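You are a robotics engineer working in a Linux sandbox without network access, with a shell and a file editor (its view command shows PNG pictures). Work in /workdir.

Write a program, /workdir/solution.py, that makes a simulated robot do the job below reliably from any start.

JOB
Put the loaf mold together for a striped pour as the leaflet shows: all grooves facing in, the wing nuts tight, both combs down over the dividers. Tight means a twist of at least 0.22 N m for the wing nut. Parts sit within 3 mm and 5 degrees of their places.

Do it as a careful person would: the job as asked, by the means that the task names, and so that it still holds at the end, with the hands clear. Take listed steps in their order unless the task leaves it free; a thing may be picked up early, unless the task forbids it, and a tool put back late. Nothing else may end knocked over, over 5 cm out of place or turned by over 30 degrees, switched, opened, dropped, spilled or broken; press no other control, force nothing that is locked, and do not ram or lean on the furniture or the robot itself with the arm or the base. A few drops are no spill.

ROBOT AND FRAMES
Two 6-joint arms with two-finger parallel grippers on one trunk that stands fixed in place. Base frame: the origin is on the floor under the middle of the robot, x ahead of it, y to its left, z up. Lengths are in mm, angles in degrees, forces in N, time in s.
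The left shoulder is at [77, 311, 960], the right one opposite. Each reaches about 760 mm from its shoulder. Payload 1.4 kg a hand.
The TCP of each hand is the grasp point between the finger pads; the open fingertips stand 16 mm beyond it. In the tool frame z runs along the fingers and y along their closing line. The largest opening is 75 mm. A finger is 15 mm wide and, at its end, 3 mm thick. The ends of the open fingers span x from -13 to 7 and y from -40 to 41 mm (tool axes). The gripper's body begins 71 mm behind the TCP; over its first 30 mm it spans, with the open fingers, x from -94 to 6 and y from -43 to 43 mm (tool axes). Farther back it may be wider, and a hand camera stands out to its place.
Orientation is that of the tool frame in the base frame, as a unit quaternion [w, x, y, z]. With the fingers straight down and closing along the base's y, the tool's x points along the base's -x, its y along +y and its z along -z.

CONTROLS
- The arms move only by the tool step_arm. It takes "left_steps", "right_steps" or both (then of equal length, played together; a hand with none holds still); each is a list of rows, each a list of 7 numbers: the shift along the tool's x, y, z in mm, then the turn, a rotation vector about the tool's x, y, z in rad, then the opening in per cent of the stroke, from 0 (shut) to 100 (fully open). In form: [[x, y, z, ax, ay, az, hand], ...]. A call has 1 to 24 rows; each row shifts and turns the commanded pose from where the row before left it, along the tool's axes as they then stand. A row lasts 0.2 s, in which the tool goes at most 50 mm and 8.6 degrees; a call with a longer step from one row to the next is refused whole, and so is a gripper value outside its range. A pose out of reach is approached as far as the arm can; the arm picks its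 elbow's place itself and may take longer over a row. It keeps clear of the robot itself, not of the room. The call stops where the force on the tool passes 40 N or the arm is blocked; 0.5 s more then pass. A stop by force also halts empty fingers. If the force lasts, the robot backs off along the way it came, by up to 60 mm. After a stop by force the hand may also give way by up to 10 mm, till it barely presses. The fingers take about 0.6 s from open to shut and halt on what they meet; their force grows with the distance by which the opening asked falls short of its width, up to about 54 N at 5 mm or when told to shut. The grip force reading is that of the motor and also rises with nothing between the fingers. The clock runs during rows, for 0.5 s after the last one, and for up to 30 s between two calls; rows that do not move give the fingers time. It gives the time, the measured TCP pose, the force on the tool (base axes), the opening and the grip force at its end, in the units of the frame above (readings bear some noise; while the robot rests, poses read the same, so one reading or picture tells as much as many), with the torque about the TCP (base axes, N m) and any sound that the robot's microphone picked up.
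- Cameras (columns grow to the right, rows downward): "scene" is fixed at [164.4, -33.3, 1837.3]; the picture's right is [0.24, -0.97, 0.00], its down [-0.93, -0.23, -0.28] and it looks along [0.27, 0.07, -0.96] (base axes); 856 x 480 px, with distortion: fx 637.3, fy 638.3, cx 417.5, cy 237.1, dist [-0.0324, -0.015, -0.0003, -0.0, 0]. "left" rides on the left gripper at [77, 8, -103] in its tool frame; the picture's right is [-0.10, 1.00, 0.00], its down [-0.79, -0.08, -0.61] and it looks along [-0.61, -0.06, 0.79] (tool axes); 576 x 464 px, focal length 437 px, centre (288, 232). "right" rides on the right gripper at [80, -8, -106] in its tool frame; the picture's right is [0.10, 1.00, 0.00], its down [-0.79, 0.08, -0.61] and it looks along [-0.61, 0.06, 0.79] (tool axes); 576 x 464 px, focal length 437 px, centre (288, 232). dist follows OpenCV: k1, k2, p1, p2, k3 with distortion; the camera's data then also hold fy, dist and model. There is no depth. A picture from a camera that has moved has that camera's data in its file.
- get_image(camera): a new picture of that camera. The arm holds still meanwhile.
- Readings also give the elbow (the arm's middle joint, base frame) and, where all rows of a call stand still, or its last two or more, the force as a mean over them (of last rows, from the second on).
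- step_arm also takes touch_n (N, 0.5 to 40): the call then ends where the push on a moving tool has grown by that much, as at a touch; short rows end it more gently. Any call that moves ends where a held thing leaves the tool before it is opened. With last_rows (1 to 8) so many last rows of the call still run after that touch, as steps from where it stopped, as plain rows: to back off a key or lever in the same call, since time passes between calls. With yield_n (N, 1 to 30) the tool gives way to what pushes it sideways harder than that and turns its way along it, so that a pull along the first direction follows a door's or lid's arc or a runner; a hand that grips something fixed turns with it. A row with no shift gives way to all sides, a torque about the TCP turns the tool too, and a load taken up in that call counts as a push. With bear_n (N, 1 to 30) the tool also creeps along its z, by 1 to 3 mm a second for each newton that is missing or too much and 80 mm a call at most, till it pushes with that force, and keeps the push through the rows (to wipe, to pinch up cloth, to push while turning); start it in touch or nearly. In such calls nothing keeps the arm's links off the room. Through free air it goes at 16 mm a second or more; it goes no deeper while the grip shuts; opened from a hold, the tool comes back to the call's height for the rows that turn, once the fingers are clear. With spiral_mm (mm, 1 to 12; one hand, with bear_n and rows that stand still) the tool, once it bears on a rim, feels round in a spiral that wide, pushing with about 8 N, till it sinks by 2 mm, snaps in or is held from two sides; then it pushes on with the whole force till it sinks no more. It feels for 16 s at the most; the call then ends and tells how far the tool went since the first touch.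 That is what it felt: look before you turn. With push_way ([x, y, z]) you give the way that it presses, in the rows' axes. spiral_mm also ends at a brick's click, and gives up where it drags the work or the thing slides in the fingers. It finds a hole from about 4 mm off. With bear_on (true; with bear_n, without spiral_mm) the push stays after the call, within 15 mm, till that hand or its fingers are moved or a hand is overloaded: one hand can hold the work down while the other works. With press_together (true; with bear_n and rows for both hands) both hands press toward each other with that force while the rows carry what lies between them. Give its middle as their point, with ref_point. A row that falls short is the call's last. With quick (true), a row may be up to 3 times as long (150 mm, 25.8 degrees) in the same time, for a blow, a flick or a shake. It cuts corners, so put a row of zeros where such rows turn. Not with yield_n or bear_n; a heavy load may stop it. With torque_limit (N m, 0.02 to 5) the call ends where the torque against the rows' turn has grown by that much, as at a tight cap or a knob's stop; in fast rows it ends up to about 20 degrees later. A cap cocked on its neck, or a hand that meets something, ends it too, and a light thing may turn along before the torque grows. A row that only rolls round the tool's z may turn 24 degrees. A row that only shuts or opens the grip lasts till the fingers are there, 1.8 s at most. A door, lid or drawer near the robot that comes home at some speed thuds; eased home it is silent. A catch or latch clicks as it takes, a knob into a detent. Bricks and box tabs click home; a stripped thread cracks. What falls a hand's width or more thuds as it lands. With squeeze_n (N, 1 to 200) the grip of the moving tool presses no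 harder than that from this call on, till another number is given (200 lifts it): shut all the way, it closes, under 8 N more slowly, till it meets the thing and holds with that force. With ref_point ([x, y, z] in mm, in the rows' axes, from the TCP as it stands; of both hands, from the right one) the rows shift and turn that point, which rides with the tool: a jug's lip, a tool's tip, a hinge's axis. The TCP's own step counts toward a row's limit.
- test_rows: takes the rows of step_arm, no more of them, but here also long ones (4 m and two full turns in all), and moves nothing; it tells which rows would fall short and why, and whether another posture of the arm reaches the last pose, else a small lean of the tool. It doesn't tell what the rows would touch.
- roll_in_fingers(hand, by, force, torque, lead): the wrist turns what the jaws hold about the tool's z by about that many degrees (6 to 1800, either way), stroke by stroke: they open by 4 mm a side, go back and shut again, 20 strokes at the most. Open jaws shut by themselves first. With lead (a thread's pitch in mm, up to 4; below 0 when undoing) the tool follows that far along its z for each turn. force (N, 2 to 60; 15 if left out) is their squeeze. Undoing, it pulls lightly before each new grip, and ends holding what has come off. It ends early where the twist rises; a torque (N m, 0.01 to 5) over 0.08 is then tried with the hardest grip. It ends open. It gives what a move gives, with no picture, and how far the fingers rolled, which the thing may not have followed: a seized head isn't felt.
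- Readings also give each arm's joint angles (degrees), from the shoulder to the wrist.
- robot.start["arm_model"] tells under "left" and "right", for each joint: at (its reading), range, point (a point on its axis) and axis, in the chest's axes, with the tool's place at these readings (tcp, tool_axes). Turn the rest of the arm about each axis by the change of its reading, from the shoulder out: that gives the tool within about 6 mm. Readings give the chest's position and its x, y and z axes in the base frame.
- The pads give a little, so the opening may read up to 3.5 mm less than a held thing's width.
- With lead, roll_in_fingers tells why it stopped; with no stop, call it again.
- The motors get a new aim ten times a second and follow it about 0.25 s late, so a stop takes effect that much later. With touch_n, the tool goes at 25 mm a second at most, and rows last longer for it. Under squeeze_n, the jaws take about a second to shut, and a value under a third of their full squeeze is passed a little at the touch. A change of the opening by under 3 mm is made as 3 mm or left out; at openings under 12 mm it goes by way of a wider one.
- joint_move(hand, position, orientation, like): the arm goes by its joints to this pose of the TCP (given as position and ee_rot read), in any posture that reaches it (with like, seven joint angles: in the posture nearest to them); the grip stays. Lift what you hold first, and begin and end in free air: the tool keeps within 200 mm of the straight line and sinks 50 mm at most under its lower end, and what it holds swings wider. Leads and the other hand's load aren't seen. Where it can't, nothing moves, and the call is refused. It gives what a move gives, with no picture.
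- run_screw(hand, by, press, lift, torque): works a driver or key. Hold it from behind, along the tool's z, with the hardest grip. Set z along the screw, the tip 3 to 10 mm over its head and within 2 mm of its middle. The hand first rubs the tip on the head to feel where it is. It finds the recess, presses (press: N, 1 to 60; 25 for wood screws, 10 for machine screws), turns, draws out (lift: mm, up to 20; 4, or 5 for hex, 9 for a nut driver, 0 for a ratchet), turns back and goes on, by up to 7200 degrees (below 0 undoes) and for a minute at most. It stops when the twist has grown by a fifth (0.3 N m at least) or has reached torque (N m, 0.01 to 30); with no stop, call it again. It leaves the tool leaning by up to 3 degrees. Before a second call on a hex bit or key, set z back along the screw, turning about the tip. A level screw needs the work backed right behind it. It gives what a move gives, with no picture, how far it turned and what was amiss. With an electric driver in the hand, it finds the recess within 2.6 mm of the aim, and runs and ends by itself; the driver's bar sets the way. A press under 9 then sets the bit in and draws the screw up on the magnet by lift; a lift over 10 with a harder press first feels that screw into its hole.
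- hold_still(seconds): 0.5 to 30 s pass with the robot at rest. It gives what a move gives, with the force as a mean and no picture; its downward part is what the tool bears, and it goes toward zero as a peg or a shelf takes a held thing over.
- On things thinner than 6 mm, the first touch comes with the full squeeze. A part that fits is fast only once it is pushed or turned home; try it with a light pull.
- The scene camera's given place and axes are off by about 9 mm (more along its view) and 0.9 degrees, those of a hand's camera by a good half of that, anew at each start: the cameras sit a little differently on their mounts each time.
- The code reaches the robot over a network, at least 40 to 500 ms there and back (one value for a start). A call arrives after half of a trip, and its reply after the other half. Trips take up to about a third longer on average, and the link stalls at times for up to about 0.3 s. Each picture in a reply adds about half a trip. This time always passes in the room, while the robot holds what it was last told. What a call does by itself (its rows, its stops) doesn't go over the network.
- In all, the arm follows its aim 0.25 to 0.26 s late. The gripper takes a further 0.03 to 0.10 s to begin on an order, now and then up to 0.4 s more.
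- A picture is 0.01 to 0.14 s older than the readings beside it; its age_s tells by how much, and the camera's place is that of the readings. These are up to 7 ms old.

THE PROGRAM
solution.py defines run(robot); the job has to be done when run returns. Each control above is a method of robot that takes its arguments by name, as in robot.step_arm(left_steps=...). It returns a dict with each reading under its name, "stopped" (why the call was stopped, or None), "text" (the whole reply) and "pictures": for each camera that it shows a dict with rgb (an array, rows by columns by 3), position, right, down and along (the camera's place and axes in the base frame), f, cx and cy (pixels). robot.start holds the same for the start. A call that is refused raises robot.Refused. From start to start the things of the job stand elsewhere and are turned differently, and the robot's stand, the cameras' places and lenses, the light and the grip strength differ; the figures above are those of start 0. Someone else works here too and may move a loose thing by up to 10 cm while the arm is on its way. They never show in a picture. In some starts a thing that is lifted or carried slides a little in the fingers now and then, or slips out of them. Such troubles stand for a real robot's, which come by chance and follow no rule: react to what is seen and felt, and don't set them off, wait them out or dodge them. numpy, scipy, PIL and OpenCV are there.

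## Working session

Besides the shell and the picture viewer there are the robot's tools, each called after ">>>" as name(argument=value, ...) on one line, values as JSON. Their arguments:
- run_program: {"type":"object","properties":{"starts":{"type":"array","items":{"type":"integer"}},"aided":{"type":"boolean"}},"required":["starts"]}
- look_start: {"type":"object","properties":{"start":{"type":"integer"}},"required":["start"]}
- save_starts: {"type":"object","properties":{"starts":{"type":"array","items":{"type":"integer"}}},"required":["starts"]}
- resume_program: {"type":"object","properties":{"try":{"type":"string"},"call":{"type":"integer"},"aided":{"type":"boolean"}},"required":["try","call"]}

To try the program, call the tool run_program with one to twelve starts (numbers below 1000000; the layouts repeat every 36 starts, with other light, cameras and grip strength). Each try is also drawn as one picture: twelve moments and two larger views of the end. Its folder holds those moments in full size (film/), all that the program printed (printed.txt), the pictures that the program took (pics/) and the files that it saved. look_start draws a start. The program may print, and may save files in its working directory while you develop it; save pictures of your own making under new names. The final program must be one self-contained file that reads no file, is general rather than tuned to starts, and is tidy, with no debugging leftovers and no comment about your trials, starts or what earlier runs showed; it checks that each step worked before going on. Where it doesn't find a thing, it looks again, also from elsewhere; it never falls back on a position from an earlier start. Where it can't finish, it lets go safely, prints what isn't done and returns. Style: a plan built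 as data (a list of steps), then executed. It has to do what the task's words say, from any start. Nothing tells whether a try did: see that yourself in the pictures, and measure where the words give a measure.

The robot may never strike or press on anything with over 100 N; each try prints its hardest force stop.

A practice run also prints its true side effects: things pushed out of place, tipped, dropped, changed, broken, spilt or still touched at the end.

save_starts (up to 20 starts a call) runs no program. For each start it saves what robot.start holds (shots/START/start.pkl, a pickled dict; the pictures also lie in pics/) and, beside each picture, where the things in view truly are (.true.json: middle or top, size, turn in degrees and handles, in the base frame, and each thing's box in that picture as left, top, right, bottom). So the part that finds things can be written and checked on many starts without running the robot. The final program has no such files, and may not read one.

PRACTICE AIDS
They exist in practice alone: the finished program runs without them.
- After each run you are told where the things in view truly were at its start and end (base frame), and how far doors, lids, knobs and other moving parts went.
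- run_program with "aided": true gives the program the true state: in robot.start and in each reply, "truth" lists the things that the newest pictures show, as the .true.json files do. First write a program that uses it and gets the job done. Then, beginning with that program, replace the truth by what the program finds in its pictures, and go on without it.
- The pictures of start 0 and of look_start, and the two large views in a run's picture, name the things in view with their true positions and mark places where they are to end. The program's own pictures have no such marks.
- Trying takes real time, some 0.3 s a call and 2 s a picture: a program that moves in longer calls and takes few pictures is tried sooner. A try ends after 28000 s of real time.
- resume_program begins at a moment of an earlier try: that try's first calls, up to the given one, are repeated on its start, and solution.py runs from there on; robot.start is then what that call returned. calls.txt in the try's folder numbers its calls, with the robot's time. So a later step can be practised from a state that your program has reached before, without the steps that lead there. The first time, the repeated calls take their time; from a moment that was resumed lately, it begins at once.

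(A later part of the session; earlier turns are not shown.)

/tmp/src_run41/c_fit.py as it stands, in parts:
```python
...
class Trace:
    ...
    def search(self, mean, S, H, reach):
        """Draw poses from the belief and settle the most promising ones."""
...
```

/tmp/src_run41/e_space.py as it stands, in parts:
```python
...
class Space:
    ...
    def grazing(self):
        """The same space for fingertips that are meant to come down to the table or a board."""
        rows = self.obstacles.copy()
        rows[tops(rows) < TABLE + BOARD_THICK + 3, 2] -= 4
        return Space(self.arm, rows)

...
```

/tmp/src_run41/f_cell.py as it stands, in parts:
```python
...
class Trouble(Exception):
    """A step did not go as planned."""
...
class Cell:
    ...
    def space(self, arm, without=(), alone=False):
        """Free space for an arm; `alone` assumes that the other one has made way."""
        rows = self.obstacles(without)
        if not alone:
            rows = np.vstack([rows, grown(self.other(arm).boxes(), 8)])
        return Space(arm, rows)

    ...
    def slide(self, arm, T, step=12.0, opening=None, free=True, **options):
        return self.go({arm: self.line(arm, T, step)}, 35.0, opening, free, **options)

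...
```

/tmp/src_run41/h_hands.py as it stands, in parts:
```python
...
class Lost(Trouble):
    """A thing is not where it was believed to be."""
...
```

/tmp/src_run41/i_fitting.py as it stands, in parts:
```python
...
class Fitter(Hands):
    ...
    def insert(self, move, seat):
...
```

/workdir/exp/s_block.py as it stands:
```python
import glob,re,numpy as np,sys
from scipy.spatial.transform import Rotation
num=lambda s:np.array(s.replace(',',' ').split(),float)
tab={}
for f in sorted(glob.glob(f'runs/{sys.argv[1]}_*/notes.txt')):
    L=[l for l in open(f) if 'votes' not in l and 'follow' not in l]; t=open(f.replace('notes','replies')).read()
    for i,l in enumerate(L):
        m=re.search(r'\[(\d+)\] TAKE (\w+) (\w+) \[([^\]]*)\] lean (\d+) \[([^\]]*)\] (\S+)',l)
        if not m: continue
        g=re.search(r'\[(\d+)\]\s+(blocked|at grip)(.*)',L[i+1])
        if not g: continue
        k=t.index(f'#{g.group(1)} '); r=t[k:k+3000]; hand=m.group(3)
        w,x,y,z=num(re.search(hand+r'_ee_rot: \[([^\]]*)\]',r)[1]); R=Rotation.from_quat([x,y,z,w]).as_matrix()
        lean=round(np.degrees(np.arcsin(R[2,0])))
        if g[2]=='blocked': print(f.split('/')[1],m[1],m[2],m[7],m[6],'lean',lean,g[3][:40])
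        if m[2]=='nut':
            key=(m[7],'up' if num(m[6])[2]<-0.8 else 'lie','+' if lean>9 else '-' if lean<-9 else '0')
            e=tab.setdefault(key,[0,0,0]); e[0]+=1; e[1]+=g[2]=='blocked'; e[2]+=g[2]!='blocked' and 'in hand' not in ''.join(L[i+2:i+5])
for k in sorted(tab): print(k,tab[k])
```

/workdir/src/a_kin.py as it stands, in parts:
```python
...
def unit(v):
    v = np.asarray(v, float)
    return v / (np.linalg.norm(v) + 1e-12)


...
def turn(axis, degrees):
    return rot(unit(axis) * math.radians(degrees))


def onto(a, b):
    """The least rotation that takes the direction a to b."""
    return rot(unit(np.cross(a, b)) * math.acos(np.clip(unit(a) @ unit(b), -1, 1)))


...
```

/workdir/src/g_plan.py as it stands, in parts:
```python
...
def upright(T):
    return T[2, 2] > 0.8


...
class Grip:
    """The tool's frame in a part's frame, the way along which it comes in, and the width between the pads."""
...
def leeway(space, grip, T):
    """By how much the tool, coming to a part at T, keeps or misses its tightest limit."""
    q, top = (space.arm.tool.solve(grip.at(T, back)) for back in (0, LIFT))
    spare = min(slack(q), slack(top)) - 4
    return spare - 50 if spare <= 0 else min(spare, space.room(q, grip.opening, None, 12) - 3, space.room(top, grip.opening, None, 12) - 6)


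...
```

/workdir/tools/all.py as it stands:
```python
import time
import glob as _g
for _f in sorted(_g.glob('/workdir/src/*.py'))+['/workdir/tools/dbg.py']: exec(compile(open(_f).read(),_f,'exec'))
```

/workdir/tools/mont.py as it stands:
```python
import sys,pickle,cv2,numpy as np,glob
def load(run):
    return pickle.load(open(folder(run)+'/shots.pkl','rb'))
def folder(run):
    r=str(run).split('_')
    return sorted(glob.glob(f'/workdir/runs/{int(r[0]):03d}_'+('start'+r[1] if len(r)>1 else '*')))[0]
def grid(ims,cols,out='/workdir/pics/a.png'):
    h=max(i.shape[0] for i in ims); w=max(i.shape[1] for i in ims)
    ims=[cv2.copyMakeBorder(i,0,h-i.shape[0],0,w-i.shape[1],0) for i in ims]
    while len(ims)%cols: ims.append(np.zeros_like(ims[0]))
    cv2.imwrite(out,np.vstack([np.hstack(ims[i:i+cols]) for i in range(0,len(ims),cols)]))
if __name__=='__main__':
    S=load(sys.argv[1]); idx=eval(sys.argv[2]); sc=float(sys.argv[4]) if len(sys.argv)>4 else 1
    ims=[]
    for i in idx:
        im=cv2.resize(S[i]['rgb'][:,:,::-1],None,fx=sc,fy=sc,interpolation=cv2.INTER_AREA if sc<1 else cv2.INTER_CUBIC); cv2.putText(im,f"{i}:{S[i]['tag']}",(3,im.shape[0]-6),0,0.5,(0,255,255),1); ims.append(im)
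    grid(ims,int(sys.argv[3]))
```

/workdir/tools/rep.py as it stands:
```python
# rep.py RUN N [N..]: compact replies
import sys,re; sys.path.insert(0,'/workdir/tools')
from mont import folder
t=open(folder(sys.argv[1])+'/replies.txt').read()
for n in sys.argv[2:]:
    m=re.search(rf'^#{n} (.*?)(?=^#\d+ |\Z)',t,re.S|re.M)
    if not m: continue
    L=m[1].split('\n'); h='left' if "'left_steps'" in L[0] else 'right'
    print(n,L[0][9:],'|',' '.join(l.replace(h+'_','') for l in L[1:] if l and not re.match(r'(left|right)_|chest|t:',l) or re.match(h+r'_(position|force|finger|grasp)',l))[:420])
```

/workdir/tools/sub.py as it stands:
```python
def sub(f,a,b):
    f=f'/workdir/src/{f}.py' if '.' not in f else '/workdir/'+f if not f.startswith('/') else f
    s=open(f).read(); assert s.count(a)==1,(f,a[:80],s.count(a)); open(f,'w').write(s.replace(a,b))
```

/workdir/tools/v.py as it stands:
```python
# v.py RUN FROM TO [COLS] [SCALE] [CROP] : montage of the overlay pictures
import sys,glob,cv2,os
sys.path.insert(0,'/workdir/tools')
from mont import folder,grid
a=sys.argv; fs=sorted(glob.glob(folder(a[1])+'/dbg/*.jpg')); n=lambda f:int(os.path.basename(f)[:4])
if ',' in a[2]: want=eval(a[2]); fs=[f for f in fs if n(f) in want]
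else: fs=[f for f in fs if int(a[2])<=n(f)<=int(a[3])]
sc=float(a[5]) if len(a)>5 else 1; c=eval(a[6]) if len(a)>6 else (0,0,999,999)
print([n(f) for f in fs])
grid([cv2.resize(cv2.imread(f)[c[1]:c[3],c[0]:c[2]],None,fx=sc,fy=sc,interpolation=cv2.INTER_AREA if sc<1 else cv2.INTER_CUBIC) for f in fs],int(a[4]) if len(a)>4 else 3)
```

```bash
cd /workdir; awk '$1>=50 && $1<=214' runs/042_start234/looks.txt | grep -oE "^[0-9]+|com[0-9]+:[0-9./!]+" | tr '\n' ' ' | sed 's/ \([0-9]\+\) /\n\1 /g' | cut -c1-80 | tr '\n' ';'; echo; tools/m 42_234 50 192 | grep -E "shut|down|lifted|at grip" | cut -c1-110
```

```text
50;54 56;58 63;66 com9:0.89/179/1 com8:0.81/44/5;72 com9:0.94/182/2 com8:0.92/50/20;75 com9:0.87/40/1;77 com9:0.70/42/0;79 com9:0.78/31/2;84 com9:0.82/41/0;87 com9:0.93/74/0 com8:0.70/62/1;93 com9:0.96/68/1 com8:0.72/71/1;96 com9:0.97/98/0 com8:0.69/98/1;98 com8:0.63/73/1 com9:0.96/62/0;100 com8:0.55/63/2 com9:0.98/50/0;105 com9:0.97/103/3 com8:0.67/88/1;108 com9:0.91/90/4 com8:0.46/53/0!;114 com9:0.93/101/5 com8:0.62/56/0;117 com9:0.75/98/1 com8:0.63/87/0;119 com9:0.83/69/3 com8:0.68/55/1;121 com9:0.75/55/1 com8:0.61/46/1;123 com9:0.80/55/1 com8:0.62/48/0;135 com9:0.89/97/3 com8:0.47/78/1!;137 com8:0.65/98/2;139 com8:0.57/50/3;141 com8:0.65/41/0;148 com9:0.29/140/9! com8:0.07/39/0!;150 com9:0.21/155/1! com8:0.22/23/0!;152 com9:0.23/101/11! com8:0.26/23/0!;154 com9:0.25/116/19! com8:0.11/21/0!;156 com9:0.23/130/7! com8:0.14/21/0!;161 com9:0.22/152/10! com8:0.10/37/0!;164 com8:0.36/135/1! com9:0.01/26/0!;170 com8:0.38/115/9! com9:0.09/91/2!;173 com8:0.34/131/6! com9:0.33/105/16!;175 com8:0.30/95/10! com9:0.11/94/0!;177 com9:0.06/84/0! com8:0.09/90/0!;182 com8:0.32/125/7! com9:0.31/102/14!;185 com8:0.13/108/0! com9:0.11/53/0!;191 com9:0.07/123/1! com8:0.15/118/2!;194 196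;198 200;202 214 ;
[59] at grip [ 0.27 -0.91 0.85 -0.24 -0.06 -0.07]
[61] shut p[ 327.2 -478.5 758.7] F[-0.4 -0.3 2.3] gap 34.8 g 15.4 
[62] lifted p[ 327.4 -478.2 802.2] F[-0.4 0.2 -0.5] gap 34.8 g 16.1 
[68] down [-1.29 -0.87 0.7 -0.21 0.1 -0.06] p[ 450.5 -518.1 756.9] F[ 0.2 0.5 -0.4] gap 34.8 g 15.8 
[80] at grip [ 0.56 -1.19 -1.07 0.26 0.17 0.1 ]
[82] shut p[ 410.1 -496.2 761.1] F[0.6 0.3 0.9] gap 34.1 g 15.8 
[83] lifted p[ 410.2 -496.7 805.4] F[-0.4 -0.1 0.1] gap 34.1 g 16.1 
[89] down [-0.65 -0.72 0.47 -0.1 -0.09 0.33] p[ 393.9 -419.7 771.4] F[ 0.6 -0.1 -0.1] gap 34.1 g 15.1 
[101] at grip [-0.33 0.98 1.73 -0.11 -0.07 0.25]
[103] shut p[ 392.4 -421.1 764.9] F[ 0.2 -1.7 2.3] gap 34.5 g 14.8 
[104] lifted p[ 392.7 -420.9 809.7] F[-1.9 0.8 -0.5] gap 34.5 g 14.7 
[110] down [-0.13 0.28 1.22 -0.12 -0.22 0.08] p[ 382.2 -440. 765.4] F[0.3 0. 2. ] gap 34.5 g 14.7 
[124] at grip [-0.56 0.9 0.22 -0.02 0.19 -0.24]
[126] shut p[ 380.5 -445.5 766.4] F[0.9 0.6 0.5] gap 9.2 g 20.8 stopped in row 5 (right hand): the held thing 
[157] at grip [-1.29 -2.08 -0.54 0.45 -0.28 -0.05]
[159] shut p[ 385.2 -428.2 772.2] F[ 0.7 -0.2 0.7] gap 8.8 g 16.0 
[160] lifted p[ 387.5 -429.3 816.6] F[ 0.3 0.4 -0.3] gap 8.8 g 15.3 
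[166] down [-0.39 0.31 -0.57 -0.06 -0.01 0.05] p[ 397.7 -435. 772.2] F[-0.4 -0.1 1.7] gap 8.8 g 15.7 
[178] at grip [ 0.21 0.64 0.17 -0.04 -0.15 -0.15]
[180] shut p[ 403.6 -444.3 766.4] F[-0.7 0.9 1.3] gap 33.7 g 14.5 
[181] lifted p[ 404.5 -444.7 810.7] F[ 0.6 0.2 -0.2] gap 33.7 g 14.6 
[187] down [-0.37 -0.27 -0.1 -0.09 -0.06 0.19] p[ 380.3 -401.3 769.4] F[-0.6 -0.1 -0.8] gap 33.7 g 14.8 
```

```bash
cd /workdir; python tools/v.py 42_234 123 150 4 0.62; python tools/rep.py 42_234 136 138 140 142 143 144 145 146 147 | cut -c1-200
```

```text
[123, 135, 137, 139, 141, 148, 150]
136 {'right_steps': 10, 'touch_n': 7} | position: [384.8, -425.4, 794.0] force: [-0.3, 0.4, 0.2] finger_gap: 48.2 grasp_force: 0.1 right joints allow a turn about the tool's z of: [80.0, -160.0]
138 {'right_steps': 4, 'touch_n': 7} | position: [388.9, -425.7, 786.1] force: [-1.4, 0.4, 1.1] finger_gap: 48.2 grasp_force: 0.1 right joints allow a turn about the tool's z of: [80.0, -160.0]
140 {'right_steps': 3, 'touch_n': 7} | position: [389.9, -424.4, 791.1] force: [-0.8, 1.6, 6.8] finger_gap: 48.0 grasp_force: 0.0 right joints allow a turn about the tool's z of: [70.0, -20.0]
142 {'left_steps': 1} | position: [271.8, 335.6, 1024.6] force: [0.2, -0.1, 0.5] finger_gap: 75.0 grasp_force: 0.1 left joints allow a turn about the tool's z of: [50.0, -70.0]
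143 {'left_steps': 4, 'squeeze_n': 200} | position: [271.9, 335.6, 1024.7] force: [-0.4, 0.6, -0.3] finger_gap: 75.0 grasp_force: 0.0 left joints allow a turn about the tool's z of: [50.0, -70.0]
144 {'right_steps': 1} | position: [390.5, -423.4, 791.6] force: [1.1, -0.3, 4.6] finger_gap: 48.0 grasp_force: 0.0 right joints allow a turn about the tool's z of: [70.0, -10.0]
145 {'right_steps': 4, 'squeeze_n': 200} | position: [380.2, -419.5, 796.8] force: [0.6, -0.5, 1.4] finger_gap: 62.0 grasp_force: 0.1 right joints allow a turn about the tool's z of: [70.0, -10.0]
146 {'left_steps': 1} | position: [272.0, 335.6, 1024.9] force: [0.4, 0.1, 0.6] finger_gap: 75.0 grasp_force: 0.1 left hand out of reach, approached as far as the arm can: row 1 (row 1: joint 4 at its
147 {'right_steps': 15} | position: [383.2, -432.0, 830.3] force: [1.4, -0.5, -1.2] finger_gap: 24.2 grasp_force: 0.0 right joints allow a turn about the tool's z of: [180.0, -60.0]
```

View /workdir/pics/a.png

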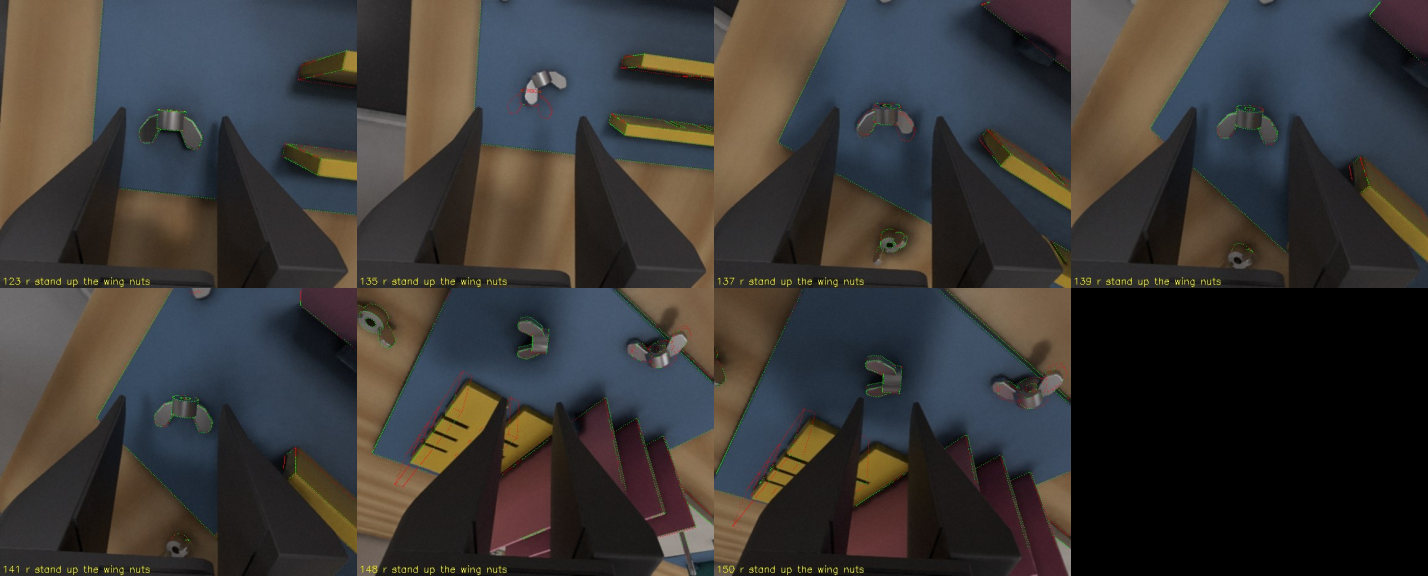

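```bash
cd /workdir; grep -n "def onto" -A6 src/a_kin.py; grep -n "def grazing" -A8 src/e_space.py; grep -n "def room" -A22 src/e_space.py; python - <<'E'
import sys; sys.path.insert(0,'tools')
from sub import sub
sub('g_plan','''    found = []
    for (point, way, across, depth, pad, cant, width, cost), lean in product(holds, ROUGH_LEANS if rough else LEANS):
        if width == WING_SPAN and lean > 8 and not upright(T):
            depth, pad, cost = depth - HEEL * math.sin(math.radians(lean)), pad - HEEL * X, cost + HEEL_COST
        found += [Grip(pinch(np.array(point), way, flip * across, lean, depth, pad, cant), way, width, cost + (lean / 35) ** 2) for flip in BOTH]
''','''    # Leaning back, the fingers meet the floor with their heels and miss the low wing of a lying nut.
    found = [Grip(pinch(np.array(point), way, flip * across, lean, depth, pad, cant), way, width, cost + (lean / 35) ** 2)
             for point, way, across, depth, pad, cant, width, cost in holds for lean in (ROUGH_LEANS if rough else LEANS) for flip in BOTH
             if lean <= 8 or width != WING_SPAN or upright(T)]
''')
sub('g_plan','''# Leaning back, the fingers meet the floor this far behind their tips, and a lying nut's low wing has to be near there.
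HEEL, HEEL_COST = 7.5, 2.0
''','')
sub('g_plan','''def pinch(point,''','''def lying(kind, down):
    """The attitude in which a part lies on the side that faces `down`. A nut then rests on its hub and one wing."""
    return onto(np.copysign(unit(np.array([0.29 * (kind == 'nut'), 1, 0])), down), -Z)


def pinch(point,''')
sub('g_plan','''turn(X, math.copysign(90, self.thing.T[2, 1])))''','''lying(self.kind, -self.thing.T[2, :3]))''')
sub('g_plan','''self.lay([take], turn(X, 90)) or self.lay([take], turn(X, -90))
                or self.to_table''','''self.lay([take], lying(self.kind, -Y))
                or self.lay([take], lying(self.kind, Y)) or self.to_table''')
sub('z_job','arm.opening < arm.gap + 3:','arm.opening < arm.gap - 2:')
sub('h_hands','''                raise Lost(thing)
            if self.slide(arm, grip.at(thing.T, back), 6.0''','''                raise Lost(thing)
            if back > 0 and leeway(self.space(arm, [thing], alone=True).grazing(), grip, thing.T) < -2.5:
                raise Trouble(f'a {thing.kind} turns out to need another grip')
            if self.slide(arm, grip.at(thing.T, back), 6.0''')
E
```

```text
33:def onto(a, b):
34-    """The least rotation that takes the direction a to b."""
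35-    return rot(unit(np.cross(a, b)) * math.acos(np.clip(unit(a) @ unit(b), -1, 1)))
36-
37-
38-def frame(R=None, p=(0, 0, 0)):
39-    T = np.eye(4)
114:    def grazing(self):
115-        """The same space for fingertips that are meant to come down to the table or a board."""
116-        rows = self.obstacles.copy()
117-        rows[tops(rows) < TABLE + BOARD_THICK + 3, 2] -= 4
118-        return Space(self.arm, rows)
119-
120-    def fits(self, T, gap, margin):
121-        q = self.arm.tool.solve(T)
122-        return slack(q) > 3 and self.room(q, gap, None, margin + 1) > margin
105:    def room(self, q, gap, load=None, enough=40.0):
106-        """Clearance of the whole arm at these joint readings; `load` is a carried (shape, pose in the hand)."""
107-        T = self.arm.tool.place(q)
108-        own = links(self.arm.hand, q)
109-        hand = placed(self.arm.hull(gap), T)
110-        if load is not None:
111-            hand = np.vstack([hand, placed(load[0].hull, T @ load[1])])
112-        return min(separation(np.vstack([hand, own[2:]]), self.obstacles, enough), separation(hand, own[:2], enough) + 10)
113-
114-    def grazing(self):
115-        """The same space for fingertips that are meant to come down to the table or a board."""
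116-        rows = self.obstacles.copy()
117-        rows[tops(rows) < TABLE + BOARD_THICK + 3, 2] -= 4
118-        return Space(self.arm, rows)
119-
120-    def fits(self, T, gap, margin):
121-        q = self.arm.tool.solve(T)
122-        return slack(q) > 3 and self.room(q, gap, None, margin + 1) > margin
123-
124-    def route(self, start, goal, gap, load, table, margin):
125-        """Joint waypoints from start to goal, or None. Close to either end, less clearance is asked for.
126-
127-        If a table is given, the hand stays over it."""
```

```bash
cd /workdir; grep -n -E "strain|grasp|come_in|room" src/k_base.py | cut -c1-170; python tools/mk.py final; python tools/lint.py; python - <<'E'
exec(open('/workdir/tools/all.py').read())
for k,d in (('nut',np.array([-.2,.9,.4])),('nut',Y),('nut',-Y),('wall',-Y),('comb',np.array([0,.99,-.1]))): print(k,(-lying(k,d)[2]).round(2))
E
python tools/mk.py j1 "STOP=4"
```

```text
32:            cost = strain(space, self.pose(base), TOW_OPENING, 40.0)
49:        room = separation(placed(slab, base.T), fixed)
62:            rooms = [separation(boxes, fixed) for boxes in swept]
63:            if rooms[-1] < 10 or min(rooms) < min(8, room - 2):
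66:            cost = costs[k] + (overhang / 15) ** 2 + 12 / rooms[-1] + sum(0.3 + 3 * thing.failures for thing in in_way)
unused [('run', 3057)]
undefined []
3066 lines; longest 160 ; >140: 31
nut [-0.28  0.96 -0.  ]
nut [ 0.28  0.96 -0.  ]
nut [-0.28 -0.96 -0.  ]
wall [-0. -1. -0.]
comb [-0.  1. -0.]
```

>>> run_program(starts=[253,227,234,230,232,181,135,127,132,222])

```text
start 253: the program ran to its end; ended at 934 s after 451 calls; force stops 0; side effects: none; picture: runs/043_start253/film.png
truly, at the start (base frame, mm): mold base middle [458.0, -57.0, 789.0], turned -85.0 degrees; long wall middle [451.0, 415.0, 780.0], turned 51.0 degrees; grooved end plate middle [496.0, 195.0, 783.0], turned -90.0 degrees; long wall middle [431.0, 268.0, 783.0], turned 0.0 degrees; grooved end plate middle [366.0, 195.0, 783.0], turned -90.0 degrees; divider middle [465.0, -269.0, 790.0], turned 0.0 degrees; divider middle [465.0, -309.0, 790.0], turned 0.0 degrees; divider middle [465.0, -349.0, 790.0], turned 0.0 degrees; spacer comb middle [480.0, -406.0, 767.0], turned -90.0 degrees; spacer comb middle [480.0, -451.0, 767.0], turned -90.0 degrees; wing nut middle [421.0, -237.0, 747.0], turned -103.0 degrees; wing nut middle [362.0, -494.0, 747.0], turned 170.0 degrees; wing nut middle [324.0, -156.0, 747.0], turned 45.0 degrees; wing nut middle [265.0, -442.0, 747.0], turned 136.0 degrees; mold divider board middle [440.0, -366.0, 754.0], turned -90.0 degrees; mold wall board middle [431.0, 240.0, 750.0], turned -90.0 degrees
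truly, at the end (base frame, mm): mold base middle [374.0, -55.0, 789.0], turned -78.0 degrees; long wall middle [451.0, 415.0, 780.0], turned 51.0 degrees; long wall middle [431.0, 268.0, 783.0], turned 0.0 degrees; grooved end plate middle [366.0, 195.0, 783.0], turned -90.0 degrees; divider middle [466.0, -269.0, 790.0], turned 0.0 degrees; divider middle [465.0, -309.0, 790.0], turned 0.0 degrees; divider middle [465.0, -349.0, 790.0], turned 0.0 degrees; spacer comb middle [480.0, -406.0, 767.0], turned -90.0 degrees; spacer comb middle [480.0, -451.0, 767.0], turned -90.0 degrees; wing nut middle [569.0, -153.0, 749.0], turned -47.0 degrees; wing nut middle [348.0, -465.0, 757.0], turned -175.0 degrees; wing nut middle [326.0, -426.0, 757.0], turned 133.0 degrees; loaf mold leaflet middle [723.0, -53.0, 873.0], turned -83.0 degrees; mold divider board middle [440.0, -366.0, 754.0], turned -90.0 degrees; mold wall board middle [431.0, 240.0, 750.0], turned -90.0 degrees

start 227: the program ran to its end; ended at 688 s after 395 calls; force stops 0; side effects: none; picture: runs/043_start227/film.png
truly, at the start (base frame, mm): mold base middle [560.0, 113.0, 789.0], turned -90.0 degrees; long wall middle [515.0, 584.0, 780.0], turned 29.0 degrees; grooved end plate middle [592.0, 398.0, 783.0], turned -82.0 degrees; long wall middle [480.0, 443.0, 783.0], turned -6.0 degrees; grooved end plate middle [463.0, 379.0, 783.0], turned -82.0 degrees; divider middle [556.0, -113.0, 790.0], turned 0.0 degrees; divider middle [556.0, -153.0, 790.0], turned 0.0 degrees; divider middle [556.0, -193.0, 790.0], turned 0.0 degrees; spacer comb middle [571.0, -250.0, 767.0], turned -90.0 degrees; spacer comb middle [571.0, -295.0, 767.0], turned -90.0 degrees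; wing nut middle [357.0, -344.0, 747.0], turned 51.0 degrees; wing nut middle [410.0, 67.0, 747.0], turned -104.0 degrees; wing nut middle [556.0, -363.0, 747.0], turned 77.0 degrees; mold wall board middle [521.0, 433.0, 750.0], turned -82.0 degrees; mold divider board middle [531.0, -210.0, 754.0], turned -90.0 degrees
truly, at the end (base frame, mm): mold base middle [402.0, 140.0, 789.0], turned -92.0 degrees; long wall middle [515.0, 584.0, 780.0], turned 29.0 degrees; grooved end plate middle [592.0, 398.0, 783.0], turned -82.0 degrees; long wall middle [480.0, 443.0, 783.0], turned -6.0 degrees; grooved end plate middle [463.0, 379.0, 783.0], turned -82.0 degrees; divider middle [556.0, -113.0, 790.0], turned 0.0 degrees; divider middle [556.0, -153.0, 790.0], turned 0.0 degrees; divider middle [556.0, -193.0, 790.0], turned 0.0 degrees; spacer comb middle [571.0, -250.0, 767.0], turned -90.0 degrees; spacer comb middle [571.0, -295.0, 767.0], turned -90.0 degrees; mold wall board middle [521.0, 433.0, 750.0], turned -82.0 degrees; mold divider board middle [531.0, -210.0, 754.0], turned -90.0 degrees

start 234: the program ran to its end; ended at 629 s after 286 calls; force stops 0; side effects: none; picture: runs/043_start234/film.png
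truly, at the start (base frame, mm): mold base middle [521.0, -70.0, 789.0], turned -97.0 degrees; long wall middle [519.0, 411.0, 775.0], turned 179.0 degrees; grooved end plate middle [546.0, 195.0, 783.0], turned -90.0 degrees; long wall middle [475.0, 261.0, 783.0], turned -9.0 degrees; grooved end plate middle [416.0, 195.0, 783.0], turned -90.0 degrees; divider middle [490.0, -264.0, 790.0], turned 3.0 degrees; divider middle [493.0, -303.0, 790.0], turned 3.0 degrees; divider middle [495.0, -343.0, 790.0], turned 3.0 degrees; spacer comb middle [513.0, -399.0, 767.0], turned -87.0 degrees; spacer comb middle [515.0, -444.0, 767.0], turned -87.0 degrees; wing nut middle [335.0, -366.0, 755.0], turned -22.0 degrees; wing nut middle [404.0, -497.0, 747.0], turned -12.0 degrees; wing nut middle [327.0, -480.0, 747.0], turned 96.0 degrees; wing nut middle [334.0, -182.0, 747.0], turned 137.0 degrees; mold divider board middle [471.0, -361.0, 754.0], turned -87.0 degrees; mold wall board middle [481.0, 240.0, 750.0], turned -90.0 degrees
truly, at the end (base frame, mm): mold base middle [360.0, -30.0, 789.0], turned -90.0 degrees; long wall middle [519.0, 411.0, 775.0], turned 179.0 degrees; grooved end plate middle [546.0, 195.0, 783.0], turned -90.0 degrees; long wall middle [475.0, 261.0, 783.0], turned -9.0 degrees; grooved end plate middle [416.0, 195.0, 783.0], turned -90.0 degrees; divider middle [491.0, -263.0, 790.0], turned 3.0 degrees; divider middle [493.0, -303.0, 790.0], turned 3.0 degrees; divider middle [495.0, -343.0, 790.0], turned 3.0 degrees; spacer comb middle [513.0, -399.0, 767.0], turned -87.0 degrees; spacer comb middle [515.0, -444.0, 767.0], turned -87.0 degrees; wing nut middle [384.0, -396.0, 757.0], turned 52.0 degrees; wing nut middle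 [370.0, -442.0, 757.0], turned -131.0 degrees; mold wall board middle [481.0, 240.0, 750.0], turned -90.0 degrees; mold divider board middle [471.0, -361.0, 754.0], turned -87.0 degrees

start 230: the program ran to its end; ended at 504 s after 237 calls; force stops 0; side effects: none; picture: runs/043_start230/film.png
truly, at the start (base frame, mm): mold base middle [570.0, -5.0, 789.0], turned -76.0 degrees; long wall middle [484.0, 442.0, 775.0], turned 5.0 degrees; grooved end plate middle [596.0, 245.0, 783.0], turned -90.0 degrees; long wall middle [540.0, 293.0, 783.0], turned 173.0 degrees; grooved end plate middle [466.0, 245.0, 783.0], turned -90.0 degrees; divider middle [556.0, -213.0, 790.0], turned 0.0 degrees; divider middle [556.0, -253.0, 790.0], turned 0.0 degrees; divider middle [556.0, -293.0, 790.0], turned 0.0 degrees; spacer comb middle [571.0, -350.0, 767.0], turned -90.0 degrees; spacer comb middle [571.0, -395.0, 767.0], turned -90.0 degrees; wing nut middle [428.0, 85.0, 747.0], turned 81.0 degrees; wing nut middle [373.0, -20.0, 747.0], turned 167.0 degrees; wing nut middle [565.0, -463.0, 747.0], turned -91.0 degrees; wing nut middle [448.0, -417.0, 755.0], turned -70.0 degrees; mold divider board middle [531.0, -310.0, 754.0], turned -90.0 degrees; mold wall board middle [531.0, 290.0, 750.0], turned -90.0 degrees
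truly, at the end (base frame, mm): mold base middle [401.0, -6.0, 789.0], turned -94.0 degrees; long wall middle [484.0, 442.0, 775.0], turned 5.0 degrees; grooved end plate middle [596.0, 245.0, 783.0], turned -90.0 degrees; long wall middle [540.0, 293.0, 783.0], turned 173.0 degrees; grooved end plate middle [466.0, 245.0, 783.0], turned -90.0 degrees; divider middle [556.0, -213.0, 790.0], turned 0.0 degrees; divider middle [556.0, -253.0, 790.0], turned 0.0 degrees; divider middle [556.0, -293.0, 790.0], turned 0.0 degrees; spacer comb middle [571.0, -350.0, 767.0], turned -90.0 degrees; spacer comb middle [571.0, -395.0, 767.0], turned -90.0 degrees; wing nut middle [422.0, -478.0, 749.0], turned -38.0 degrees; wing nut middle [501.0, 197.0, 757.0], turned 169.0 degrees; mold wall board middle [531.0, 290.0, 750.0], turned -90.0 degrees; mold divider board middle [531.0, -310.0, 754.0], turned -90.0 degrees

start 232: the program ran to its end; ended at 413 s after 200 calls; force stops 0; side effects: none; picture: runs/043_start232/film.png
truly, at the start (base frame, mm): mold base middle [400.0, 50.0, 789.0], turned -80.0 degrees; long wall middle [363.0, 263.0, 783.0], turned 5.0 degrees; grooved end plate middle [497.0, 310.0, 783.0], turned -85.0 degrees; long wall middle [394.0, 378.0, 783.0], turned 13.0 degrees; grooved end plate middle [367.0, 299.0, 783.0], turned -85.0 degrees; divider middle [431.0, -164.0, 790.0], turned -1.0 degrees; divider middle [430.0, -204.0, 790.0], turned -1.0 degrees; divider middle [429.0, -244.0, 790.0], turned -1.0 degrees; spacer comb middle [443.0, -301.0, 767.0], turned -91.0 degrees; spacer comb middle [442.0, -346.0, 767.0], turned -91.0 degrees; wing nut middle [316.0, -289.0, 755.0], turned -42.0 degrees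; wing nut middle [373.0, -426.0, 747.0], turned -151.0 degrees; wing nut middle [270.0, -420.0, 747.0], turned 42.0 degrees; wing nut middle [516.0, -428.0, 747.0], turned 12.0 degrees; mold divider board middle [404.0, -260.0, 754.0], turned -91.0 degrees; mold wall board middle [428.0, 349.0, 750.0], turned -85.0 degrees
truly, at the end (base frame, mm): mold base middle [354.0, 34.0, 789.0], turned -92.0 degrees; long wall middle [363.0, 263.0, 783.0], turned 5.0 degrees; grooved end plate middle [497.0, 310.0, 783.0], turned -85.0 degrees; long wall middle [394.0, 378.0, 783.0], turned 13.0 degrees; grooved end plate middle [367.0, 299.0, 783.0], turned -85.0 degrees; divider middle [431.0, -164.0, 790.0], turned -1.0 degrees; divider middle [430.0, -204.0, 790.0], turned -1.0 degrees; divider middle [429.0, -244.0, 790.0], turned -1.0 degrees; spacer comb middle [442.0, -301.0, 767.0], turned -91.0 degrees; spacer comb middle [441.0, -346.0, 767.0], turned -91.0 degrees; wing nut middle [379.0, -417.0, 749.0], turned 130.0 degrees; wing nut middle [315.0, -476.0, 749.0], turned -23.0 degrees; wing nut middle [388.0, -470.0, 749.0], turned 5.0 degrees; mold wall board middle [428.0, 349.0, 750.0], turned -85.0 degrees; mold divider board middle [403.0, -260.0, 754.0], turned -91.0 degrees; loaf mold leaflet middle [747.0, 21.0, 873.0], turned -88.0 degrees

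start 181: the program ran to its end; ended at 810 s after 375 calls; force stops 0; side effects: none; picture: runs/043_start181/film.png
truly, at the start (base frame, mm): mold base middle [458.0, -57.0, 789.0], turned -85.0 degrees; long wall middle [451.0, 415.0, 780.0], turned 51.0 degrees; grooved end plate middle [496.0, 195.0, 783.0], turned -90.0 degrees; long wall middle [431.0, 268.0, 783.0], turned 0.0 degrees; grooved end plate middle [366.0, 195.0, 783.0], turned -90.0 degrees; divider middle [465.0, -269.0, 790.0], turned 0.0 degrees; divider middle [465.0, -309.0, 790.0], turned 0.0 degrees; divider middle [465.0, -349.0, 790.0], turned 0.0 degrees; spacer comb middle [480.0, -406.0, 767.0], turned -90.0 degrees; spacer comb middle [480.0, -451.0, 767.0], turned -90.0 degrees; wing nut middle [421.0, -237.0, 747.0], turned -103.0 degrees; wing nut middle [362.0, -494.0, 747.0], turned 170.0 degrees; wing nut middle [324.0, -156.0, 747.0], turned 45.0 degrees; wing nut middle [265.0, -442.0, 747.0], turned 136.0 degrees; mold divider board middle [440.0, -366.0, 754.0], turned -90.0 degrees; mold wall board middle [431.0, 240.0, 750.0], turned -90.0 degrees
truly, at the end (base frame, mm): mold base middle [380.0, -63.0, 789.0], turned -71.0 degrees; long wall middle [451.0, 415.0, 780.0], turned 51.0 degrees; grooved end plate middle [496.0, 195.0, 783.0], turned -90.0 degrees; long wall middle [431.0, 268.0, 783.0], turned 0.0 degrees; grooved end plate middle [366.0, 195.0, 783.0], turned -90.0 degrees; divider middle [465.0, -268.0, 790.0], turned 0.0 degrees; divider middle [465.0, -308.0, 790.0], turned 0.0 degrees; divider middle [465.0, -348.0, 790.0], turned 0.0 degrees; spacer comb middle [479.0, -450.0, 767.0], turned -90.0 degrees; wing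 nut middle [422.0, -235.0, 747.0], turned -103.0 degrees; wing nut middle [392.0, 442.0, 749.0], turned 25.0 degrees; loaf mold leaflet middle [723.0, -53.0, 873.0], turned -83.0 degrees; mold divider board middle [440.0, -365.0, 754.0], turned -90.0 degrees; mold wall board middle [431.0, 240.0, 750.0], turned -90.0 degrees

start 135: the program ran to its end; ended at 488 s after 298 calls; force stops 0; side effects: none; picture: runs/043_start135/film.png
truly, at the start (base frame, mm): mold base middle [464.0, 43.0, 789.0], turned 94.0 degrees; long wall middle [454.0, 530.0, 780.0], turned -57.0 degrees; grooved end plate middle [493.0, 310.0, 783.0], turned -86.0 degrees; long wall middle [423.0, 378.0, 783.0], turned 4.0 degrees; grooved end plate middle [363.0, 301.0, 783.0], turned -86.0 degrees; divider middle [456.0, -163.0, 790.0], turned 0.0 degrees; divider middle [456.0, -203.0, 790.0], turned 0.0 degrees; divider middle [456.0, -243.0, 790.0], turned 0.0 degrees; spacer comb middle [471.0, -300.0, 767.0], turned -90.0 degrees; spacer comb middle [471.0, -345.0, 767.0], turned -90.0 degrees; wing nut middle [257.0, 67.0, 747.0], turned 55.0 degrees; wing nut middle [338.0, -108.0, 747.0], turned 70.0 degrees; wing nut middle [265.0, -321.0, 747.0], turned 115.0 degrees; wing nut middle [263.0, -411.0, 747.0], turned -115.0 degrees; mold divider board middle [431.0, -260.0, 754.0], turned -90.0 degrees; mold wall board middle [425.0, 351.0, 750.0], turned -86.0 degrees
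truly, at the end (base frame, mm): mold base middle [348.0, 34.0, 789.0], turned 86.0 degrees; long wall middle [454.0, 530.0, 780.0], turned -57.0 degrees; grooved end plate middle [493.0, 310.0, 783.0], turned -86.0 degrees; long wall middle [423.0, 378.0, 783.0], turned 4.0 degrees; grooved end plate middle [363.0, 301.0, 783.0], turned -86.0 degrees; divider middle [456.0, -163.0, 790.0], turned 0.0 degrees; divider middle [456.0, -203.0, 790.0], turned 0.0 degrees; divider middle [456.0, -243.0, 790.0], turned 0.0 degrees; wing nut middle [364.0, -492.0, 749.0], turned -44.0 degrees; mold wall board middle [425.0, 351.0, 750.0], turned -86.0 degrees; mold divider board middle [431.0, -260.0, 754.0], turned -90.0 degrees; loaf mold leaflet middle [710.0, 26.0, 873.0], turned -88.0 degrees

start 127: the program ran to its end; ended at 697 s after 429 calls; force stops 0; side effects: none; picture: runs/043_start127/film.png
truly, at the start (base frame, mm): mold base middle [530.0, 30.0, 789.0], turned -91.0 degrees; long wall middle [426.0, 449.0, 783.0], turned -161.0 degrees; grooved end plate middle [546.0, 295.0, 783.0], turned -90.0 degrees; long wall middle [481.0, 368.0, 783.0], turned 0.0 degrees; grooved end plate middle [416.0, 295.0, 783.0], turned -90.0 degrees; divider middle [506.0, -163.0, 790.0], turned 0.0 degrees; divider middle [506.0, -203.0, 790.0], turned 0.0 degrees; divider middle [506.0, -243.0, 790.0], turned 0.0 degrees; spacer comb middle [521.0, -300.0, 767.0], turned -90.0 degrees; spacer comb middle [521.0, -345.0, 767.0], turned -90.0 degrees; wing nut middle [366.0, -372.0, 755.0], turned 0.0 degrees; wing nut middle [302.0, -248.0, 747.0], turned 79.0 degrees; wing nut middle [493.0, -398.0, 747.0], turned 139.0 degrees; mold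 wall board middle [481.0, 340.0, 750.0], turned -90.0 degrees; mold divider board middle [481.0, -260.0, 754.0], turned -90.0 degrees
truly, at the end (base frame, mm): mold base middle [366.0, 16.0, 789.0], turned -94.0 degrees; long wall middle [426.0, 449.0, 783.0], turned -161.0 degrees; grooved end plate middle [546.0, 295.0, 783.0], turned -90.0 degrees; long wall middle [481.0, 368.0, 783.0], turned 0.0 degrees; grooved end plate middle [416.0, 295.0, 783.0], turned -90.0 degrees; divider middle [507.0, -161.0, 790.0], turned 1.0 degrees; divider middle [507.0, -201.0, 790.0], turned 1.0 degrees; divider middle [507.0, -241.0, 790.0], turned 1.0 degrees; spacer comb middle [523.0, -298.0, 767.0], turned -89.0 degrees; spacer comb middle [523.0, -343.0, 767.0], turned -89.0 degrees; mold divider board middle [483.0, -258.0, 754.0], turned -89.0 degrees; mold wall board middle [481.0, 340.0, 750.0], turned -90.0 degrees

start 132: the program ran to its end; ended at 672 s after 369 calls; force stops 0; side effects: none; picture: runs/043_start132/film.png
truly, at the start (base frame, mm): mold base middle [387.0, 134.0, 789.0], turned -91.0 degrees; long wall middle [358.0, 586.0, 783.0], turned 180.0 degrees; grooved end plate middle [451.0, 427.0, 783.0], turned -88.0 degrees; long wall middle [429.0, 490.0, 783.0], turned -7.0 degrees; grooved end plate middle [321.0, 423.0, 783.0], turned -88.0 degrees; divider middle [406.0, -63.0, 790.0], turned 0.0 degrees; divider middle [406.0, -103.0, 790.0], turned 0.0 degrees; divider middle [406.0, -143.0, 790.0], turned 0.0 degrees; spacer comb middle [421.0, -200.0, 767.0], turned -90.0 degrees; spacer comb middle [421.0, -245.0, 767.0], turned -90.0 degrees; wing nut middle [225.0, 111.0, 747.0], turned 177.0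 degrees; wing nut middle [446.0, -320.0, 747.0], turned 125.0 degrees; wing nut middle [256.0, 56.0, 747.0], turned -171.0 degrees; wing nut middle [288.0, -327.0, 747.0], turned -67.0 degrees; mold divider board middle [381.0, -160.0, 754.0], turned -90.0 degrees; mold wall board middle [384.0, 470.0, 750.0], turned -88.0 degrees
truly, at the end (base frame, mm): mold base middle [387.0, 134.0, 789.0], turned -91.0 degrees; long wall middle [358.0, 586.0, 783.0], turned 180.0 degrees; grooved end plate middle [451.0, 427.0, 783.0], turned -88.0 degrees; long wall middle [429.0, 490.0, 783.0], turned -7.0 degrees; grooved end plate middle [321.0, 423.0, 783.0], turned -88.0 degrees; divider middle [406.0, -63.0, 790.0], turned 0.0 degrees; divider middle [406.0, -103.0, 790.0], turned 0.0 degrees; divider middle [406.0, -143.0, 790.0], turned 0.0 degrees; spacer comb middle [421.0, -200.0, 767.0], turned -90.0 degrees; spacer comb middle [421.0, -245.0, 767.0], turned -90.0 degrees; wing nut middle [531.0, 257.0, 749.0], turned 17.0 degrees; wing nut middle [344.0, -329.0, 749.0], turned -146.0 degrees; wing nut middle [412.0, 367.0, 757.0], turned -174.0 degrees; wing nut middle [295.0, -241.0, 757.0], turned -147.0 degrees; loaf mold leaflet middle [699.0, 158.0, 873.0], turned -104.0 degrees; mold wall board middle [384.0, 470.0, 750.0], turned -88.0 degrees

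start 222: the program ran to its end; ended at 414 s after 192 calls; force stops 0; side effects: none; picture: runs/043_start222/film.png
truly, at the start (base frame, mm): mold base middle [434.0, 97.0, 789.0], turned -15.0 degrees; long wall middle [385.0, 650.0, 775.0], turned -30.0 degrees; grooved end plate middle [494.0, 383.0, 783.0], turned -91.0 degrees; long wall middle [431.0, 458.0, 783.0], turned -1.0 degrees; grooved end plate middle [365.0, 386.0, 783.0], turned -91.0 degrees; divider middle [456.0, -63.0, 790.0], turned 0.0 degrees; divider middle [456.0, -103.0, 790.0], turned 0.0 degrees; divider middle [456.0, -143.0, 790.0], turned 0.0 degrees; spacer comb middle [471.0, -200.0, 767.0], turned -90.0 degrees; spacer comb middle [471.0, -245.0, 767.0], turned -90.0 degrees; wing nut middle [274.0, 267.0, 747.0], turned -12.0 degrees; wing nut middle [272.0, -76.0, 746.0], turned 158.0 degrees; wing nut middle [366.0, -349.0, 747.0], turned -144.0 degrees; wing nut middle [523.0, -320.0, 747.0], turned 158.0 degrees; mold divider board middle [431.0, -160.0, 754.0], turned -90.0 degrees; mold wall board middle [431.0, 430.0, 750.0], turned -91.0 degrees
truly, at the end (base frame, mm): mold base middle [381.0, 162.0, 789.0], turned -13.0 degrees; long wall middle [385.0, 650.0, 775.0], turned -30.0 degrees; grooved end plate middle [494.0, 383.0, 783.0], turned -91.0 degrees; long wall middle [431.0, 458.0, 783.0], turned -1.0 degrees; grooved end plate middle [365.0, 386.0, 783.0], turned -91.0 degrees; divider middle [456.0, -63.0, 790.0], turned 0.0 degrees; divider middle [456.0, -103.0, 790.0], turned 0.0 degrees; divider middle [456.0, -143.0, 790.0], turned 0.0 degrees; mold wall board middle [431.0, 430.0, 750.0], turned -91.0 degrees;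 loaf mold leaflet middle [727.0, 145.0, 873.0], turned -95.0 degrees; mold divider board middle [431.0, -160.0, 754.0], turned -90.0 degrees
```

```bash
cd /workdir; python exp/s_block.py 043 2>/dev/null; grep -H TROUBLE runs/043_*/notes.txt | cut -c15- | sed 's/notes.txt//'; for s in 253 227 181 127 132 135; do echo "== $s"; grep -E "TAKE|SWEEP|DRAW|STEP" runs/043_start$s/notes.txt | python -c "
import sys,re
o=[]
for l in sys.stdin:
    m=re.search(r'\[(\d+)\] TAKE (\w+) (\w)\w+ \[([^\]]*)\] lean (\d+) \[([^\]]*)\] (\S+)',l)
    if m:
        p=[round(float(x)) for x in m[4].split()]; w=[abs(float(x)) for x in m[6].split()]
        o.append(f\"{m[1]}{m[3]}({p[0]},{p[1]}){'T' if w[2]>.35 else 'R' if w[0]>.15 else 'F'}{m[7][:-2]}\")
    else: o.append(l.split()[1]+(l.split()[2] if 'STEP' in l else ''))
print(' '.join(o))"; done
```

```text
('11.5', 'lie', '+') [2, 0, 1]
('11.5', 'lie', '-') [20, 0, 0]
('11.5', 'lie', '0') [34, 0, 1]
('34.0', 'lie', '+') [1, 0, 0]
('35.0', 'lie', '-') [43, 0, 5]
('35.0', 'lie', '0') [3, 0, 0]
127/:[100] TROUBLE lost sight of a nut
127/:[223] TROUBLE a nut turns out to need another grip
127/:[335] TROUBLE lost sight of a nut
132/:[59] TROUBLE lost sight of a nut
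132/:[242] TROUBLE a nut turns out to need another grip
132/:[310] TROUBLE lost sight of a nut
132/:[361] TROUBLE lost sight of a nut
135/:[201] TROUBLE lost sight of a nut
135/:[262] TROUBLE missed the grip on a nut
135/:[268] TROUBLE lost sight of a nut
181/:[129] TROUBLE lost sight of a nut
181/:[149] TROUBLE lost sight of a nut
181/:[165] TROUBLE lost sight of a nut
181/:[181] TROUBLE a nut turns out to need another grip
181/:[322] TROUBLE lost sight of a nut
181/:[334] TROUBLE lost sight of a nut
181/:[346] TROUBLE lost sight of a nut
227/:[346] TROUBLE a nut turns out to need another grip
234/:[120] TROUBLE lost sight of a nut
234/:[172] TROUBLE lost sight of a nut
234/:[240] TROUBLE a nut turns out to need another grip
253/:[269] TROUBLE lost sight of a nut
253/:[287] TROUBLE lost sight of a nut
253/:[324] TROUBLE lost sight of a nut
253/:[414] TROUBLE missed the grip on a nut
253/:[422] TROUBLE lost sight of a nut
== 253
STEP0 STEP1 43r(307,-163)F11 64r(319,-443)R11 85r(341,-447)R35 108r(243,-449)F35 130r(307,-384)R35 151r(323,-393)R11 172r(348,-441)R35 195r(338,-504)R11 216r(353,-439)R11 237r(346,-439)T11 258r(348,-456)T11 276r(348,-458)R35 295r(343,-451)T11 318r(404,-247)R34 333r(363,-523)R35 STEP2 STEP3 375r(405,-247)R11 398r(543,-165)R35 416r(544,-165)R35
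== 227
STEP0 STEP1 53r(400,68)F35 77r(380,-115)F11 99r(431,-242)R11 120r(428,-295)R11 141r(428,-419)R11 162r(441,-293)R11 183r(423,-269)R11 208r(410,-399)R35 229r(548,-364)F11 255r(408,-409)R11 278r(417,-430)R11 299r(402,-398)R35 320r(348,-345)F11 341r(535,-375)F35 348r(535,-375)T35 STEP2 STEP3
== 181
STEP0 STEP1 70r(316,-159)F35 93r(258,-446)F11 114l(275,-204)R35 138r(355,-498)R11 158r(415,-240)R34 176l(257,-180)F35 183l(257,-181)T35 205r(354,-496)R11 228r(347,-469)R11 249r(342,-470)R35 270r(326,-524)R11 291r(318,-522)R35 315r(416,-240)F11 328r(415,-240)R34 340r(416,-240)R34 STEP2 STEP3
== 127
STEP0 STEP1 50r(374,-376)F35 72r(323,-103)F35 94r(311,-252)F11 107r(503,-403)F11 128r(454,-452)R11 149r(443,-438)R11 170r(458,-473)T11 191r(471,-420)R11 216r(463,-458)R35 226r(465,-459)F11 249r(409,-445)R11 270r(480,-461)R11 291r(466,-450)R11 312r(463,-441)R11 343r(317,-329)R11 364r(393,-443)R35 385r(454,-438)R35 STEP2 STEP3
== 132
STEP0 STEP1 46l(238,58)F35 69r(276,-327)F11 90r(382,-351)R11 111r(329,-320)T11 132r(312,-333)R11 155r(366,-349)R35 176r(433,-317)F11 197r(388,-326)R11 218r(416,-345)R35 239l(231,75)T35 244l(232,75)T35 267l(537,244)R35 288l(207,112)F34 322l(505,231)T11 343l(511,272)R35 STEP2 STEP3
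== 135
STEP0 STEP1 61r(343,-106)F11 86r(390,-439)R35 109r(272,-321)F11 130r(443,-428)R11 151r(464,-485)R11 176r(451,-441)R35 197r(272,-412)F11 207r(262,69)F35 229r(265,-491)R11 250r(454,-431)R35 264r(454,-430)R35 STEP2 STEP3
```

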